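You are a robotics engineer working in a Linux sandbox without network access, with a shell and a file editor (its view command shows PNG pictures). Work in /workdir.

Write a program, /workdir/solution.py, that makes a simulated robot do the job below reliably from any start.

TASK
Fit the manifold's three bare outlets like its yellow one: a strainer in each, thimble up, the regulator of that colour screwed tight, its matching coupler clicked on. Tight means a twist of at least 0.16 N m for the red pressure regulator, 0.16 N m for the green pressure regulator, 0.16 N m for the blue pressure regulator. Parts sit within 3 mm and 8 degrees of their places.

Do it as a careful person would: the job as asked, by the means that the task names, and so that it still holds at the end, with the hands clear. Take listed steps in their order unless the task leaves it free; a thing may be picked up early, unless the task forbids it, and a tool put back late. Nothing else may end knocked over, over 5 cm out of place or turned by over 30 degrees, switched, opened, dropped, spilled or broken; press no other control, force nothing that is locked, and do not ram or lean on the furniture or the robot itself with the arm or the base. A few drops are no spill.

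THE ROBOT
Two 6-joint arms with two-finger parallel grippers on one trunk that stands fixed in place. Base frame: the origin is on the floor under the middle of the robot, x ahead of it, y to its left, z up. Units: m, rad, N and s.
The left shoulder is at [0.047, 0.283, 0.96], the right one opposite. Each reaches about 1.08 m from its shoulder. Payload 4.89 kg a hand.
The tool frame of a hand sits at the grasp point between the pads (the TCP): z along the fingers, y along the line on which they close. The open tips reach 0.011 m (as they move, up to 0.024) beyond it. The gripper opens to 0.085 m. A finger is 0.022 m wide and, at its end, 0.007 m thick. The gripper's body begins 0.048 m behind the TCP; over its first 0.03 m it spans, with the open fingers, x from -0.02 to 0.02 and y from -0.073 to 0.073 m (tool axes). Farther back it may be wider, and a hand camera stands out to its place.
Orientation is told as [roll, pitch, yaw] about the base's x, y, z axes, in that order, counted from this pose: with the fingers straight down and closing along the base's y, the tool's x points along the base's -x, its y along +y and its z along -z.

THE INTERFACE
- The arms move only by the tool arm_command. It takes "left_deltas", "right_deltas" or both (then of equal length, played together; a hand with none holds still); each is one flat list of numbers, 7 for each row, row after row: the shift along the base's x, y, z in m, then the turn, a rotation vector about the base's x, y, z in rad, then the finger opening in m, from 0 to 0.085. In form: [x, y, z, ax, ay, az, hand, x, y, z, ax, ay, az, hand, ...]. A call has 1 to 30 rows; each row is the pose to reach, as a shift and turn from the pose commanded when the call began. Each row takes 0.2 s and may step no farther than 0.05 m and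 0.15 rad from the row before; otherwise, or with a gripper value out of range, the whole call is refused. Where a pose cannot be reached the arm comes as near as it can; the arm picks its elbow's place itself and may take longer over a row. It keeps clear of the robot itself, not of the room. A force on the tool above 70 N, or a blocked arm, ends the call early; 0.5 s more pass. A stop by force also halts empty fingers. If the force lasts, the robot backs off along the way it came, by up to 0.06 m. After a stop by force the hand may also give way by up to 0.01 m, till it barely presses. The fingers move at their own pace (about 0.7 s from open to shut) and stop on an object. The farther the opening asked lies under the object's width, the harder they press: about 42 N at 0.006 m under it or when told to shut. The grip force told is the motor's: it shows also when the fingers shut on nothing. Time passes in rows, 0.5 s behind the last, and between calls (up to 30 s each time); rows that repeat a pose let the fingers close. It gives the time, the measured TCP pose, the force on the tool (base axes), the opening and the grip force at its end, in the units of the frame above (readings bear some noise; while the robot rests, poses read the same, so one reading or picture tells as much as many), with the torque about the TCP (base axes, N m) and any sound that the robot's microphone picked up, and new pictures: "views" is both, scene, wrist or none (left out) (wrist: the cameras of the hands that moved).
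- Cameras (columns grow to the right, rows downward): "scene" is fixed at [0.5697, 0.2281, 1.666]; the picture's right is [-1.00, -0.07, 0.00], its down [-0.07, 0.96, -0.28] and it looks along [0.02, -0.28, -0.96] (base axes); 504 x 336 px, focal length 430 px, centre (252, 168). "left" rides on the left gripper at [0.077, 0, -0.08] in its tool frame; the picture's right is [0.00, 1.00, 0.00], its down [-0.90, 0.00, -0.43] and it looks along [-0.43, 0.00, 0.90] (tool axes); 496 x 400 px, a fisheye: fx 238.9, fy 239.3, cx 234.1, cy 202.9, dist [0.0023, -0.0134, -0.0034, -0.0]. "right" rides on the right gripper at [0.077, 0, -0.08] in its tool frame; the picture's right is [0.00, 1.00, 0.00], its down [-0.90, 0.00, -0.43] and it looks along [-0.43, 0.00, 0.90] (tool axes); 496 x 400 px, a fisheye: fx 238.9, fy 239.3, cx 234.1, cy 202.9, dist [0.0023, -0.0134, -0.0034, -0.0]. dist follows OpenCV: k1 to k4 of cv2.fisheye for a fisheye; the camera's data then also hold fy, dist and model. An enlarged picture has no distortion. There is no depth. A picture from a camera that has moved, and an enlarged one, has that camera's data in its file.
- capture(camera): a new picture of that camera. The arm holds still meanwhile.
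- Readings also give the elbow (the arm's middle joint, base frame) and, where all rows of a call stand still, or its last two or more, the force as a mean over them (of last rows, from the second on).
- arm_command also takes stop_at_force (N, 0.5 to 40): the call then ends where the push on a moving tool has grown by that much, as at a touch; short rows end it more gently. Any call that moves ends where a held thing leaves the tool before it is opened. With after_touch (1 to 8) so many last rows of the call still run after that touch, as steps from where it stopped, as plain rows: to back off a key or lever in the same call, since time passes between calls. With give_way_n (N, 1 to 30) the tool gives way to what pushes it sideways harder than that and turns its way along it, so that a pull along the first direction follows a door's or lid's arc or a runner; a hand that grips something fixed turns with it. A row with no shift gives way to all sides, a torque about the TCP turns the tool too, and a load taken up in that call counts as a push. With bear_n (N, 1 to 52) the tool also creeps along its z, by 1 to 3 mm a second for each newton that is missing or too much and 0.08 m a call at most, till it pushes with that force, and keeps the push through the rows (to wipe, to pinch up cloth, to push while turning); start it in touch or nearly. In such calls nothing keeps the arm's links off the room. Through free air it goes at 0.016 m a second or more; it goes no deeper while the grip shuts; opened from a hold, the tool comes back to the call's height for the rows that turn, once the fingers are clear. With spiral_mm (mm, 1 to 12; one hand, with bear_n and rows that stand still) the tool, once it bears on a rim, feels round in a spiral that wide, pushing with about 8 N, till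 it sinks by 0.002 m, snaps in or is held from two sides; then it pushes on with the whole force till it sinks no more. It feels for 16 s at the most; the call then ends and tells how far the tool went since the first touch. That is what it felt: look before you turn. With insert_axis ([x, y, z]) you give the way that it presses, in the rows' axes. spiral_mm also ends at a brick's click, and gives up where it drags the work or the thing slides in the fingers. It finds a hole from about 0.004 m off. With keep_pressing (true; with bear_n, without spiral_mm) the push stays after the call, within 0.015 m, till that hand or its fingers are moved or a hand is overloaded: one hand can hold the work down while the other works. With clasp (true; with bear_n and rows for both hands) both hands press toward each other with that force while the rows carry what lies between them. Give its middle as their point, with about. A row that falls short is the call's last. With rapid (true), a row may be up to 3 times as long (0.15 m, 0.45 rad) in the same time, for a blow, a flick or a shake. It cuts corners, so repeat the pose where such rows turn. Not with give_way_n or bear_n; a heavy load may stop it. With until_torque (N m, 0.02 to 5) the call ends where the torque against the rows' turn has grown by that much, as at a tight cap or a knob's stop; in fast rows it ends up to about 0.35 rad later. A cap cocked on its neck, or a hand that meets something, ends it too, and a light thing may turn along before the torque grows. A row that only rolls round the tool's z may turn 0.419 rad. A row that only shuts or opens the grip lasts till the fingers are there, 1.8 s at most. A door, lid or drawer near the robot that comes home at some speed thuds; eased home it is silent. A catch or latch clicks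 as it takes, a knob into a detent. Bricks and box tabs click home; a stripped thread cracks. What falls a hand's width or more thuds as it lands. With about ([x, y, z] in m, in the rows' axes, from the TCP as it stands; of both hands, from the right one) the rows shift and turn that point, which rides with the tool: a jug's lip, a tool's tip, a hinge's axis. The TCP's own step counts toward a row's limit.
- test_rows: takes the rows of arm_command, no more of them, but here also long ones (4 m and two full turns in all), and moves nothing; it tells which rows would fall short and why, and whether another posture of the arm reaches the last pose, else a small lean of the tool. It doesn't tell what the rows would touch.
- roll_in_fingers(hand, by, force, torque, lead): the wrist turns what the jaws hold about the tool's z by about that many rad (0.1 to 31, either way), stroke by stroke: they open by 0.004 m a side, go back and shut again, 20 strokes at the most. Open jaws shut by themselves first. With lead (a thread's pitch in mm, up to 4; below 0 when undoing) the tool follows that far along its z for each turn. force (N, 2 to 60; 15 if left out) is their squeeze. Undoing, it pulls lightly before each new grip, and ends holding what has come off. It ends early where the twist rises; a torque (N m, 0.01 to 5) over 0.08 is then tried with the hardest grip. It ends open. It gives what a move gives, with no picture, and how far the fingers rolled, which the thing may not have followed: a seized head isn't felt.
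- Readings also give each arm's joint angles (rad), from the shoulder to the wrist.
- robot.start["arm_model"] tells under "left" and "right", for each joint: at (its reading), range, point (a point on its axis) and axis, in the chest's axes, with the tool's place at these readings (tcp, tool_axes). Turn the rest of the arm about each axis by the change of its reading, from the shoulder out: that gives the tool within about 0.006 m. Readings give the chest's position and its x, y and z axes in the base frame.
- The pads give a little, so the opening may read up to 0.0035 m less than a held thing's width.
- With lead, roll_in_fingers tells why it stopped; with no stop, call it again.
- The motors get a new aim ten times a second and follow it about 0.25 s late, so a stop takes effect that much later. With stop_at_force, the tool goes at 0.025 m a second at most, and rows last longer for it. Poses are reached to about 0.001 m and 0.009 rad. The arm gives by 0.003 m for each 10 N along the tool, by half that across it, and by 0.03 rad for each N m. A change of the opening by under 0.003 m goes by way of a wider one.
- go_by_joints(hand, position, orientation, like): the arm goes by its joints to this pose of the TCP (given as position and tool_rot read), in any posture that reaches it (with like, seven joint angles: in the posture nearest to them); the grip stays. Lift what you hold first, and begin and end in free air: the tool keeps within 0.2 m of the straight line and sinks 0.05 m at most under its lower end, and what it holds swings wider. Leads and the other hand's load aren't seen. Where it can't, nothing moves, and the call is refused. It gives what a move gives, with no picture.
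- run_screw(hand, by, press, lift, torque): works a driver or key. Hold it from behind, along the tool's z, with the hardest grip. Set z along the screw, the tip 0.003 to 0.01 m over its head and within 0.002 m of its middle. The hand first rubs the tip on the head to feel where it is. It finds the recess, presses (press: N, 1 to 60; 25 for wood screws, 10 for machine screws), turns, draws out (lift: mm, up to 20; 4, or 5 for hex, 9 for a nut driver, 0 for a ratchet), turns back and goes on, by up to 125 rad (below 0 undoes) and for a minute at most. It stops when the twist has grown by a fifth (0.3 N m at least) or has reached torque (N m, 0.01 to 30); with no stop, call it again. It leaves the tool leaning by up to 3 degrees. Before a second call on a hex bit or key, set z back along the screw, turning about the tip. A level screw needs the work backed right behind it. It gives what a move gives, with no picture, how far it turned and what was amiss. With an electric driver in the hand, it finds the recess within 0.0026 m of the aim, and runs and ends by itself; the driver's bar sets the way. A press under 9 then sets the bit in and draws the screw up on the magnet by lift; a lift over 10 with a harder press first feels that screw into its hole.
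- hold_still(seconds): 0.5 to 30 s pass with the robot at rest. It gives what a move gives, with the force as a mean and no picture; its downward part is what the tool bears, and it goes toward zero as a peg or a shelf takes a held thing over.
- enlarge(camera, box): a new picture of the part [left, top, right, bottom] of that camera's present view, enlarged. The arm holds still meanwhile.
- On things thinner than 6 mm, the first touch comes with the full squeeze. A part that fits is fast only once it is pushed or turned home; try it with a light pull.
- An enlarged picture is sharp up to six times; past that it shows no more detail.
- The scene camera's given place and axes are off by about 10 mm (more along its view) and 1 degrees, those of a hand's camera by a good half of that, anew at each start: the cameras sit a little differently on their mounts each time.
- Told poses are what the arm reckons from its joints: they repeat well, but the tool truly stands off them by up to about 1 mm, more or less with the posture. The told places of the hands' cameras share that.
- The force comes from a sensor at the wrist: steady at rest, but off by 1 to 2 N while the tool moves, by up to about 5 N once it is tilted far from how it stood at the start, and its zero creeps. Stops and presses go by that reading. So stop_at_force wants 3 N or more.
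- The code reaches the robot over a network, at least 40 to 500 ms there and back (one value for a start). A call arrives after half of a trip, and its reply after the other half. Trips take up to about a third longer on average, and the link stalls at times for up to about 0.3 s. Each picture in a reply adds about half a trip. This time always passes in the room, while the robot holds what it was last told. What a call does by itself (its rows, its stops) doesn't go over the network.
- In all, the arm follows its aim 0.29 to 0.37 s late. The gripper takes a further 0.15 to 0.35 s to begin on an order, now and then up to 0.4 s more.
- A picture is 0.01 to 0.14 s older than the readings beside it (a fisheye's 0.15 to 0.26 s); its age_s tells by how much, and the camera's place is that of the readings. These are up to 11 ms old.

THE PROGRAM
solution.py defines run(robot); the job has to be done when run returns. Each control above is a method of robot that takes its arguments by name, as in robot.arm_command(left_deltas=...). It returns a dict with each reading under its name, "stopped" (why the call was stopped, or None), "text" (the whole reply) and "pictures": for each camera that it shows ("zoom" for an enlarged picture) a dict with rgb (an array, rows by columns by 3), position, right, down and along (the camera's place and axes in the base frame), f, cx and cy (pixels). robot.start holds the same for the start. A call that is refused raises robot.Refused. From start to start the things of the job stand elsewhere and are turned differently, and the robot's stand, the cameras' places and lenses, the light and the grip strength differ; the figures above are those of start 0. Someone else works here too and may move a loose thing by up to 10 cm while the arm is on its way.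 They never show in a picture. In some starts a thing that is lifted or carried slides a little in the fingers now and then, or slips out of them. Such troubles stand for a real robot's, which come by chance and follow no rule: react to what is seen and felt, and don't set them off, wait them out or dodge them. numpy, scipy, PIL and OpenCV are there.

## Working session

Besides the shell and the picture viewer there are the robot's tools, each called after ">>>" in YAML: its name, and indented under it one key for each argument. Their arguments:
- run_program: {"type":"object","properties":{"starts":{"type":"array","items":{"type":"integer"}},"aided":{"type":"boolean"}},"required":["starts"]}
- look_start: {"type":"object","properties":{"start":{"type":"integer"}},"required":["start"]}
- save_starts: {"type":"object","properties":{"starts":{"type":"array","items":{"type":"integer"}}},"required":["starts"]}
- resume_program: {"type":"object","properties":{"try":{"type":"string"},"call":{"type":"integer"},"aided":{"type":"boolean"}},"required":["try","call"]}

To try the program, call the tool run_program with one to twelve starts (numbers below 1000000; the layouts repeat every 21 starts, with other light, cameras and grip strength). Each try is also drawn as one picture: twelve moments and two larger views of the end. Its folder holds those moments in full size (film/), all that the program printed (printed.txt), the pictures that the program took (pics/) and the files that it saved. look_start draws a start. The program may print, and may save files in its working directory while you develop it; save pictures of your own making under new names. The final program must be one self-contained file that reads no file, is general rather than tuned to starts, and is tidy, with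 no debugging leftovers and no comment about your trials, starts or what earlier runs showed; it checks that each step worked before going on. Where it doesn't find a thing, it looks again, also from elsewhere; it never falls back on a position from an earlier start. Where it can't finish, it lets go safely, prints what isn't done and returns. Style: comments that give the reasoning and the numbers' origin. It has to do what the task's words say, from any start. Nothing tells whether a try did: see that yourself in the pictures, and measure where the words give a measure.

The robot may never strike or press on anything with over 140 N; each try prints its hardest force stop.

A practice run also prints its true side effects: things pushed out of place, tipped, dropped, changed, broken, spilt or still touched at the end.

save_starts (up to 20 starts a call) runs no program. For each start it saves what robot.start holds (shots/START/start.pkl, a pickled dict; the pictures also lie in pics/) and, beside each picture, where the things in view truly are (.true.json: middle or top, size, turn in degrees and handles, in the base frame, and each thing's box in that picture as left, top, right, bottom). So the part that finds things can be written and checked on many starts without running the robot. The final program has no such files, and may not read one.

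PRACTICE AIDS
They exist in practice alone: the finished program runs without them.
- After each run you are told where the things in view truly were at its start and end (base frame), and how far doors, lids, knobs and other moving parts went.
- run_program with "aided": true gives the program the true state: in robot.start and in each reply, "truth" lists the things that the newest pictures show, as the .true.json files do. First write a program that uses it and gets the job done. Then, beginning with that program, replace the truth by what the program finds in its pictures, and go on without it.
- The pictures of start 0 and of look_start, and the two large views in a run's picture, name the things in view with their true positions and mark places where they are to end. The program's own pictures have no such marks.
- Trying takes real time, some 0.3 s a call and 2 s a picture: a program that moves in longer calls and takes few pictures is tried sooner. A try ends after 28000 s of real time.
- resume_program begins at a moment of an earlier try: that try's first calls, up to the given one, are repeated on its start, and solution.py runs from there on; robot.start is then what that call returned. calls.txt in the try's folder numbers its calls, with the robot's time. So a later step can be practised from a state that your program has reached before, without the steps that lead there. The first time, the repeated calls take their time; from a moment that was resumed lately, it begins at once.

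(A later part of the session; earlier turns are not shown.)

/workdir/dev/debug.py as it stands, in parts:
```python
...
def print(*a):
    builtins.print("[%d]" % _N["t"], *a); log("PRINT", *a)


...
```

View /workdir/pics/m.png

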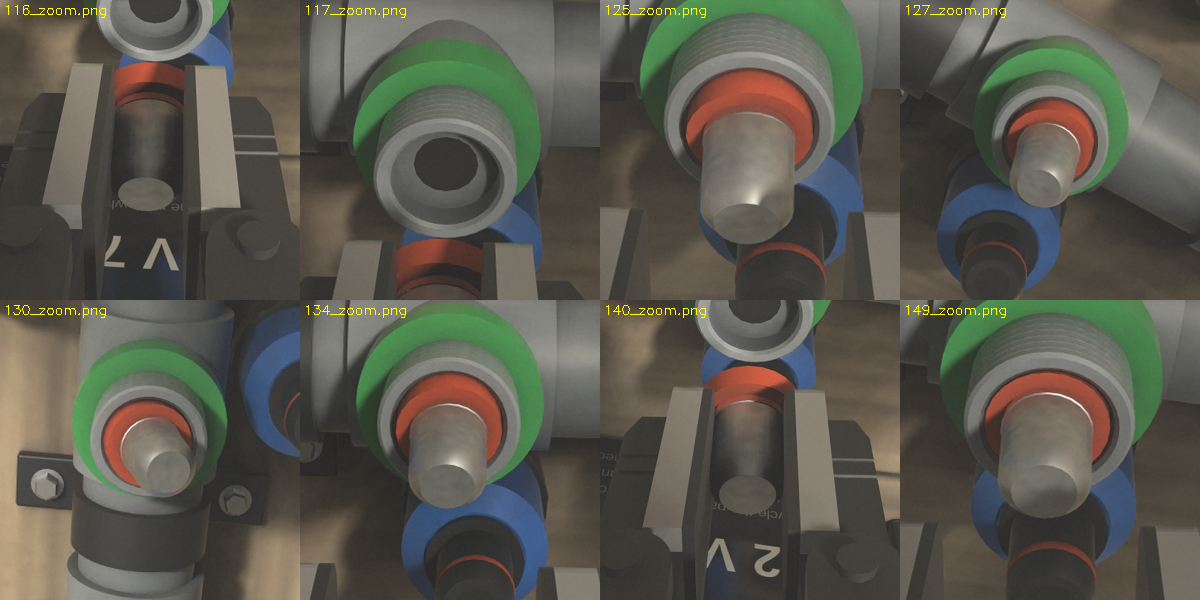

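>>> run_program:
  starts: [221,222,223,224,225,226,227,228,229,230]

```text
start 221: the program ran to its end; ended at 674 s after 401 calls; force stops 0; side effects: none; picture: runs/038_start221/film.png
truly, at the start (base frame, m): thimble strainer middle [0.737, 0.013, 0.731], turned -156.0 degrees; thimble strainer middle [0.625, 0.209, 0.731], turned -12.0 degrees; thimble strainer middle [0.699, 0.135, 0.731], turned -95.0 degrees; red pressure regulator middle [0.627, 0.069, 0.752], turned -37.0 degrees; red hose coupler middle [0.633, -0.019, 0.744], turned -117.0 degrees; green pressure regulator middle [0.827, 0.164, 0.752], turned -42.0 degrees; green hose coupler middle [0.705, 0.196, 0.744], turned -157.0 degrees; blue pressure regulator middle [0.767, 0.296, 0.752], turned 106.0 degrees; blue hose coupler middle [0.84, 0.059, 0.744], turned -73.0 degrees
truly, at the end (base frame, m): red pressure regulator middle [0.775, 0.076, 0.809], turned -74.0 degrees; red hose coupler middle [0.775, 0.076, 0.846], turned -116.0 degrees; green pressure regulator middle [0.775, 0.004, 0.809], turned 14.0 degrees; green hose coupler middle [0.775, 0.004, 0.846], turned -158.0 degrees; blue pressure regulator middle [0.775, -0.068, 0.809], turned 106.0 degrees; blue hose coupler middle [0.775, -0.068, 0.846], turned -44.0 degrees
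Setting the coupler on the blue outlet: the part slipped out of the fingers.
The coupler for the blue outlet: no coupler stands on the outlet.

start 222: the program ran to its end; ended at 724 s after 363 calls; force stops 0; side effects: none; picture: runs/038_start222/film.png
truly, at the start (base frame, m): thimble strainer middle [0.628, 0.321, 0.731], turned 12.0 degrees; thimble strainer middle [0.472, 0.464, 0.731], turned 23.0 degrees; thimble strainer middle [0.51, 0.427, 0.731], turned 124.0 degrees; red pressure regulator middle [0.52, 0.517, 0.752], turned 128.0 degrees; red hose coupler middle [0.598, 0.386, 0.744], turned -100.0 degrees; green pressure regulator middle [0.355, 0.704, 0.752], turned 51.0 degrees; green hose coupler middle [0.777, 0.362, 0.744], turned -19.0 degrees; blue pressure regulator middle [0.719, 0.533, 0.752], turned 110.0 degrees; blue hose coupler middle [0.734, 0.411, 0.744], turned 54.0 degrees
truly, at the end (base frame, m): thimble strainer middle [0.702, 0.464, 0.793], turned 3.0 degrees; thimble strainer middle [0.6, 0.567, 0.793], turned -5.0 degrees; thimble strainer middle [0.651, 0.516, 0.793], turned 123.0 degrees; red pressure regulator middle [0.6, 0.567, 0.809], turned 92.0 degrees; red hose coupler middle [0.6, 0.567, 0.846], turned -100.0 degrees; green pressure regulator middle [0.651, 0.516, 0.809], turned 51.0 degrees; green hose coupler middle [0.651, 0.516, 0.846], turned -50.0 degrees; blue pressure regulator middle [0.702, 0.465, 0.809], turned 110.0 degrees; blue hose coupler middle [0.702, 0.465, 0.846], turned -6.0 degrees; top tool cabinet drawer middle [0.645, -0.645, 0.852], slid to 0.0 (shut 0.0, open 0.375)
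truly, parts that move: top tool cabinet drawer slides from 0 (shut) to 375 (open) mm: 0 at the start, 0 to 0 on the way, 0 at the end

start 223: the program ran to its end; ended at 791 s after 379 calls; force stops 0; side effects: none; picture: runs/038_start223/film.png
truly, at the start (base frame, m): thimble strainer middle [0.637, 0.171, 0.731], turned -114.0 degrees; thimble strainer middle [0.563, -0.013, 0.731], turned 81.0 degrees; thimble strainer middle [0.582, -0.056, 0.731], turned -166.0 degrees; red pressure regulator middle [0.564, -0.186, 0.752], turned -156.0 degrees; red hose coupler middle [0.74, 0.144, 0.744], turned 126.0 degrees; green pressure regulator middle [0.534, 0.057, 0.752], turned -135.0 degrees; green hose coupler middle [0.736, 0.012, 0.744], turned -110.0 degrees; blue pressure regulator middle [0.634, 0.006, 0.752], turned -128.0 degrees; blue hose coupler middle [0.499, -0.191, 0.744], turned -143.0 degrees; measuring jug middle [0.88, -0.23, 0.792], turned 70.0 degrees; sealed battery No. 2 middle [0.81, -0.08, 0.77], turned -93.0 degrees
truly, at the end (base frame, m): thimble strainer middle [0.675, 0.025, 0.793], turned -70.0 degrees; thimble strainer middle [0.675, -0.046, 0.793], turned 80.0 degrees; thimble strainer middle [0.675, -0.119, 0.793], turned -166.0 degrees; red pressure regulator middle [0.675, 0.026, 0.809], turned -111.0 degrees; red hose coupler middle [0.675, 0.026, 0.846], turned 140.0 degrees; green pressure regulator middle [0.675, -0.046, 0.809], turned -136.0 degrees; green hose coupler middle [0.675, -0.046, 0.846], turned -125.0 degrees; blue pressure regulator middle [0.675, -0.118, 0.809], turned -106.0 degrees; blue hose coupler middle [0.675, -0.118, 0.846], turned -143.0 degrees

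start 224: the program ran to its end; ended at 765 s after 405 calls; force stops 0; side effects: none; picture: runs/038_start224/film.png
truly, at the start (base frame, m): thimble strainer middle [0.835, -0.15, 0.731], turned -153.0 degrees; thimble strainer middle [0.817, 0.252, 0.731], turned -63.0 degrees; thimble strainer middle [0.777, -0.15, 0.731], turned -174.0 degrees; red pressure regulator middle [0.723, -0.23, 0.752], turned -152.0 degrees; red hose coupler middle [0.714, 0.269, 0.744], turned 156.0 degrees; green pressure regulator middle [0.767, 0.19, 0.752], turned -5.0 degrees; green hose coupler middle [0.797, -0.055, 0.744], turned 27.0 degrees; blue pressure regulator middle [0.931, -0.021, 0.752], turned 150.0 degrees; blue hose coupler middle [0.95, -0.204, 0.744], turned 37.0 degrees
truly, at the end (base frame, m): thimble strainer middle [0.875, -0.068, 0.793], turned -162.0 degrees; thimble strainer middle [0.875, 0.076, 0.793], turned -94.0 degrees; thimble strainer middle [0.875, 0.004, 0.793], turned -173.0 degrees; red pressure regulator middle [0.875, 0.076, 0.809], turned -130.0 degrees; red hose coupler middle [0.875, 0.076, 0.846], turned 156.0 degrees; green pressure regulator middle [0.875, 0.004, 0.809], turned -27.0 degrees; green hose coupler middle [0.875, 0.004, 0.846], turned 27.0 degrees; blue pressure regulator middle [0.875, -0.068, 0.809], turned 149.0 degrees; blue hose coupler middle [0.875, -0.068, 0.846], turned 37.0 degrees
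The regulator for the green outlet: the part is no longer where it was.

start 225: the program ran to its end; ended at 763 s after 409 calls; force stops 0; side effects: none; picture: runs/038_start225/film.png
truly, at the start (base frame, m): thimble strainer middle [0.906, -0.222, 0.731], turned -79.0 degrees; thimble strainer middle [0.836, -0.04, 0.731], turned 61.0 degrees; thimble strainer middle [0.776, -0.22, 0.731], turned -165.0 degrees; red pressure regulator middle [0.69, 0.07, 0.752], turned 150.0 degrees; red hose coupler middle [0.856, 0.159, 0.744], turned 163.0 degrees; green pressure regulator middle [0.748, -0.16, 0.752], turned -124.0 degrees; green hose coupler middle [0.708, -0.087, 0.744], turned 166.0 degrees; blue pressure regulator middle [0.801, 0.044, 0.752], turned 110.0 degrees; blue hose coupler middle [0.724, -0.246, 0.744], turned -112.0 degrees
truly, at the end (base frame, m): thimble strainer middle [0.875, -0.024, 0.793], turned 83.0 degrees; thimble strainer middle [0.875, -0.096, 0.793], turned -150.0 degrees; red pressure regulator middle [0.875, -0.024, 0.809], turned -164.0 degrees; red hose coupler middle [0.875, -0.024, 0.846], turned 164.0 degrees; green pressure regulator middle [0.875, -0.096, 0.809], turned -124.0 degrees; green hose coupler middle [0.875, -0.096, 0.846], turned 166.0 degrees; blue pressure regulator middle [0.875, -0.168, 0.809], turned 117.0 degrees; blue hose coupler middle [0.875, -0.168, 0.846], turned -112.0 degrees

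start 226: the program ran to its end; ended at 939 s after 496 calls; force stops 1, the hardest at 70 N; side effects: none; picture: runs/038_start226/film.png
truly, at the start (base frame, m): thimble strainer middle [0.688, 0.238, 0.731], turned -123.0 degrees; thimble strainer middle [0.795, 0.286, 0.731], turned -57.0 degrees; thimble strainer middle [0.838, 0.058, 0.731], turned -163.0 degrees; red pressure regulator middle [0.662, -0.174, 0.752], turned 84.0 degrees; red hose coupler middle [0.711, 0.407, 0.744], turned -83.0 degrees; green pressure regulator middle [0.659, 0.066, 0.752], turned -154.0 degrees; green hose coupler middle [0.662, 0.143, 0.744], turned 164.0 degrees; blue pressure regulator middle [0.618, 0.298, 0.752], turned 10.0 degrees; blue hose coupler middle [0.738, -0.093, 0.744], turned -135.0 degrees
truly, at the end (base frame, m): thimble strainer middle [0.775, 0.126, 0.793], turned -57.0 degrees; red pressure regulator middle [0.775, 0.126, 0.809], turned 144.0 degrees; red hose coupler middle [0.775, 0.126, 0.846], turned -83.0 degrees; green pressure regulator middle [0.775, 0.054, 0.809], turned -5.0 degrees; green hose coupler middle [0.775, 0.054, 0.846], turned 165.0 degrees; blue pressure regulator middle [0.775, -0.018, 0.809], turned 10.0 degrees; blue hose coupler middle [0.775, -0.018, 0.846], turned -157.0 degrees
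Setting the regulator on the red outlet: the part slipped out of the fingers.
The regulator for the red outlet: no regulator stands on the outlet.
The regulator for the green outlet: the part is no longer where it was.
Setting the regulator on the green outlet: the part slipped out of the fingers.
The regulator for the green outlet: no regulator stands on the outlet.
Setting the regulator on the green outlet: it did not go in.
Putting a part down: the left hand did not get there (stopped in row 3 (left hand): the force on the tool passed its limit at 70 N (the readings are from after the stop); the commanded pose is now the measured one).
The regulator for the green outlet: no regulator stands on the outlet.

start 227: the program ran to its end; ended at 711 s after 380 calls; force stops 0; side effects: none; picture: runs/038_start227/film.png
truly, at the start (base frame, m): thimble strainer middle [0.701, -0.033, 0.731], turned 86.0 degrees; thimble strainer middle [0.696, 0.258, 0.731], turned -172.0 degrees; thimble strainer middle [0.653, 0.122, 0.731], turned 124.0 degrees; red pressure regulator middle [0.746, -0.179, 0.752], turned -150.0 degrees; red hose coupler middle [0.685, 0.068, 0.744], turned -94.0 degrees; green pressure regulator middle [0.83, -0.065, 0.752], turned -146.0 degrees; green hose coupler middle [0.831, -0.155, 0.744], turned 137.0 degrees; blue pressure regulator middle [0.837, 0.013, 0.752], turned 174.0 degrees; blue hose coupler middle [0.697, -0.267, 0.744], turned 88.0 degrees; sealed battery No. 1 middle [0.93, 0.1, 0.77], turned -86.0 degrees; sealed battery No. 2 middle [0.91, -0.08, 0.77], turned -93.0 degrees; measuring jug middle [0.98, -0.23, 0.792], turned 70.0 degrees
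truly, at the end (base frame, m): thimble strainer middle [0.775, -0.118, 0.793], turned 85.0 degrees; thimble strainer middle [0.775, 0.026, 0.793], turned -141.0 degrees; thimble strainer middle [0.775, -0.046, 0.793], turned 140.0 degrees; red pressure regulator middle [0.775, 0.026, 0.809], turned -135.0 degrees; red hose coupler middle [0.775, 0.026, 0.846], turned -94.0 degrees; green pressure regulator middle [0.775, -0.046, 0.809], turned 176.0 degrees; green hose coupler middle [0.775, -0.046, 0.846], turned 129.0 degrees; blue pressure regulator middle [0.775, -0.118, 0.809], turned 174.0 degrees; blue hose coupler middle [0.775, -0.118, 0.846], turned 77.0 degrees

start 228: the program ran to its end; ended at 627 s after 368 calls; force stops 0; side effects: none; picture: runs/038_start228/film.png
truly, at the start (base frame, m): thimble strainer middle [0.417, 0.135, 0.731], turned -54.0 degrees; thimble strainer middle [0.598, -0.225, 0.731], turned -156.0 degrees; thimble strainer middle [0.531, -0.068, 0.731], turned -86.0 degrees; red pressure regulator middle [0.501, -0.238, 0.752], turned -22.0 degrees; red hose coupler middle [0.542, 0.198, 0.744], turned -26.0 degrees; green pressure regulator middle [0.506, -0.132, 0.752], turned 51.0 degrees; green hose coupler middle [0.54, -0.009, 0.744], turned 87.0 degrees; blue pressure regulator middle [0.642, 0.121, 0.752], turned -100.0 degrees; blue hose coupler middle [0.493, 0.115, 0.744], turned -63.0 degrees; measuring jug middle [0.78, -0.23, 0.792], turned 70.0 degrees; sealed battery No. 2 middle [0.71, -0.08, 0.77], turned -93.0 degrees; sealed battery No. 1 middle [0.73, 0.1, 0.77], turned -86.0 degrees; sponge middle [0.86, -0.06, 0.736]
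truly, at the end (base frame, m): thimble strainer middle [0.575, 0.026, 0.793], turned -24.0 degrees; thimble strainer middle [0.575, -0.118, 0.793], turned -157.0 degrees; thimble strainer middle [0.575, -0.046, 0.793], turned -64.0 degrees; red pressure regulator middle [0.575, 0.026, 0.809], turned -60.0 degrees; red hose coupler middle [0.575, 0.026, 0.846], turned -3.0 degrees; green pressure regulator middle [0.575, -0.046, 0.809], turned 51.0 degrees; green hose coupler middle [0.575, -0.046, 0.846], turned 87.0 degrees; blue pressure regulator middle [0.575, -0.118, 0.809], turned -115.0 degrees; blue hose coupler middle [0.575, -0.118, 0.846], turned -64.0 degrees; red array lead middle [0.69, 0.507, 0.723]

start 229: the program ran to its end; ended at 740 s after 383 calls; force stops 0; side effects: none; picture: runs/038_start229/film.png
truly, at the start (base frame, m): thimble strainer middle [0.787, 0.27, 0.731], turned -45.0 degrees; thimble strainer middle [0.681, 0.32, 0.731], turned -137.0 degrees; thimble strainer middle [0.89, -0.185, 0.731], turned 68.0 degrees; red pressure regulator middle [0.869, -0.115, 0.752], turned 96.0 degrees; red hose coupler middle [0.842, 0.303, 0.744], turned -2.0 degrees; green pressure regulator middle [0.86, 0.061, 0.752], turned 74.0 degrees; green hose coupler middle [0.782, 0.018, 0.744], turned -26.0 degrees; blue pressure regulator middle [0.718, 0.028, 0.752], turned 14.0 degrees; blue hose coupler middle [0.667, 0.107, 0.744], turned 102.0 degrees
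truly, at the end (base frame, m): thimble strainer middle [0.825, 0.004, 0.793], turned -45.0 degrees; thimble strainer middle [0.825, 0.076, 0.793], turned -167.0 degrees; thimble strainer middle [0.825, -0.068, 0.793], turned 75.0 degrees; red pressure regulator middle [0.825, 0.076, 0.809], turned 142.0 degrees; red hose coupler middle [0.825, 0.076, 0.846], turned -2.0 degrees; green pressure regulator middle [0.825, 0.004, 0.809], turned 36.0 degrees; green hose coupler middle [0.825, 0.004, 0.846], turned -26.0 degrees; blue pressure regulator middle [0.825, -0.068, 0.809], turned 14.0 degrees; blue hose coupler middle [0.825, -0.068, 0.846], turned 102.0 degrees

start 230: the program ran to its end; ended at 674 s after 375 calls; force stops 0; side effects: none; picture: runs/038_start230/film.png
truly, at the start (base frame, m): thimble strainer middle [0.478, -0.093, 0.731], turned 110.0 degrees; thimble strainer middle [0.609, 0.248, 0.731], turned -126.0 degrees; thimble strainer middle [0.614, -0.046, 0.731], turned -169.0 degrees; red pressure regulator middle [0.428, -0.103, 0.752], turned -23.0 degrees; red hose coupler middle [0.533, 0.07, 0.744], turned -41.0 degrees; green pressure regulator middle [0.521, 0.279, 0.752], turned 147.0 degrees; green hose coupler middle [0.652, 0.141, 0.744], turned -98.0 degrees; blue pressure regulator middle [0.446, 0.018, 0.752], turned 164.0 degrees; blue hose coupler middle [0.545, -0.083, 0.744], turned -135.0 degrees; sealed battery No. 1 middle [0.73, 0.2, 0.77], turned -86.0 degrees; measuring jug middle [0.78, -0.13, 0.792], turned 70.0 degrees; red test probe middle [0.892, 0.408, 0.726], turned -90.0 degrees; tape measure middle [0.85, 0.2, 0.753], turned -60.0 degrees; red array lead middle [0.69,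 0.607, 0.723]; black test probe middle [0.893, 0.451, 0.726], turned -90.0 degrees; red test lead middle [0.907, 0.359, 0.727]
truly, at the end (base frame, m): thimble strainer middle [0.575, -0.018, 0.793], turned 104.0 degrees; thimble strainer middle [0.575, 0.053, 0.793], turned -137.0 degrees; red pressure regulator middle [0.575, 0.126, 0.809], turned -67.0 degrees; red hose coupler middle [0.575, 0.126, 0.846], turned -42.0 degrees; green pressure regulator middle [0.575, 0.054, 0.809], turned 146.0 degrees; green hose coupler middle [0.575, 0.054, 0.846], turned -83.0 degrees; blue pressure regulator middle [0.575, -0.018, 0.809], turned 134.0 degrees; blue hose coupler middle [0.575, -0.018, 0.846], turned -157.0 degrees
The strainer for the green outlet: the fingers did not close on the part.
```

View /workdir/runs/038_start226/film.png

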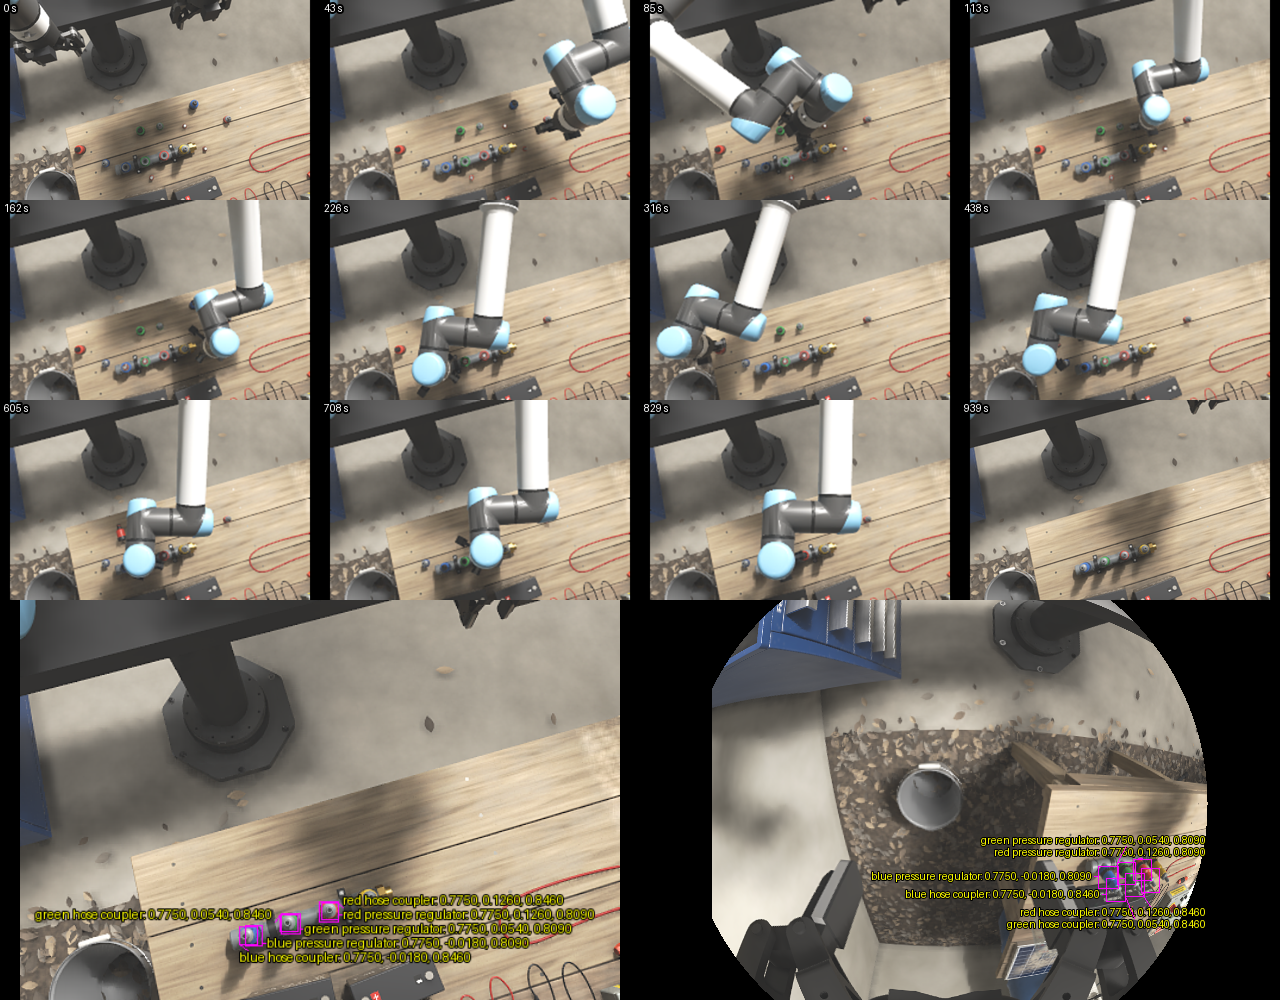

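```bash
cd /workdir/runs/038_start226; ls | head; python3 - <<'E'
import re,os,json
calls=[l.split() for l in open('calls.txt') if l[0].isdigit()]
pc=[c for c in calls if c[3] in('enlarge','capture')]
pics=sorted(p for p in os.listdir('pics') if p.endswith('png') and not p.startswith('000'))
print(len(pc),len(pics))
out=[]
for c,p in zip(pc,pics):
    if 170<float(c[1])<760: out.append(f"{c[0]}@{float(c[1]):.0f}:{p[:3]}")
print(' '.join(out))
E
```

```text
calls.txt
film
film.png
pics
printed.txt
solution.py
153 153
104@177:127 106@180:130 108@185:132 109@186:133 114@197:139 115@198:140 124@214:151 126@218:153 169@306:202 170@307:203 172@313:205 174@317:208 175@317:209 182@332:216 184@335:219 186@340:221 189@345:224 191@348:226 192@349:227 195@354:231 197@357:233 198@358:234 205@372:242 207@376:244 209@381:246 213@390:250 214@391:251 215@391:252 216@394:253 217@396:255 219@398:257 220@399:258 229@424:268 230@424:269 231@425:270 232@427:271 236@438:276 237@438:277 245@463:286 246@463:287 247@464:288 248@464:289 250@467:291 252@471:293 253@471:294 258@483:299 259@483:300 270@509:312 271@509:313 272@510:314 273@510:315 275@513:318 277@517:320 279@522:322 282@526:325 284@530:327 285@531:328 290@543:334 291@543:335 300@560:344 302@564:346 345@651:392 346@652:393 348@658:395 349@658:396 357@683:405 358@683:406 359@684:407 360@684:408 362@687:410 364@691:412 365@691:413 370@702:418 371@703:419 379@717:428 381@722:430
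```

```bash
cd /workdir; ls runs/038_start226; cat runs/038_start226/printed.txt | tail -40; sed -n 245,300p runs/038_start226/calls.txt
```

```text
calls.txt
film
film.png
pics
printed.txt
solution.py
Setting the regulator on the red outlet: the part slipped out of the fingers.
The regulator for the red outlet: no regulator stands on the outlet.
The regulator for the green outlet: the part is no longer where it was.
Setting the regulator on the green outlet: the part slipped out of the fingers.
The regulator for the green outlet: no regulator stands on the outlet.
Setting the regulator on the green outlet: it did not go in.
Putting a part down: the left hand did not get there (stopped in row 3 (left hand): the force on the tool passed its limit at 70 N (the readings are from after the stop); the commanded pose is now the measured one).
The regulator for the green outlet: no regulator stands on the outlet.
245 462.6 s capture
246 463.0 s enlarge
247 463.5 s enlarge
248 464.1 s enlarge
249 467.0 s arm_command
250 467.2 s enlarge
251 470.6 s arm_command
252 470.9 s enlarge
253 471.4 s enlarge
254 473.1 s arm_command
255 476.8 s arm_command
256 478.6 s arm_command
257 482.6 s arm_command
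258 482.8 s enlarge
259 483.4 s enlarge
260 485.1 s arm_command
261 487.0 s arm_command
262 488.9 s arm_command
263 490.2 s arm_command
264 495.8 s arm_command
265 497.3 s arm_command
266 501.5 s arm_command
267 504.0 s arm_command
268 505.8 s arm_command
269 508.4 s arm_command
270 508.6 s capture
271 509.1 s enlarge
272 509.6 s enlarge
273 510.1 s enlarge
274 513.0 s arm_command
275 513.3 s enlarge
276 516.4 s arm_command
277 516.7 s enlarge
278 521.3 s arm_command
279 521.5 s enlarge
280 523.3 s arm_command
281 525.3 s arm_command
282 525.6 s enlarge
283 530.2 s arm_command
284 530.5 s enlarge
285 531.0 s enlarge
286 532.7 s arm_command
287 536.4 s arm_command
288 538.5 s arm_command
289 542.4 s arm_command
290 542.7 s enlarge
291 543.2 s enlarge
292 545.0 s arm_command
293 546.8 s arm_command
294 548.7 s arm_command
295 550.6 s arm_command
296 552.5 s arm_command
297 554.9 s arm_command
298 556.8 s arm_command
299 559.3 s arm_command
300 559.5 s enlarge
```

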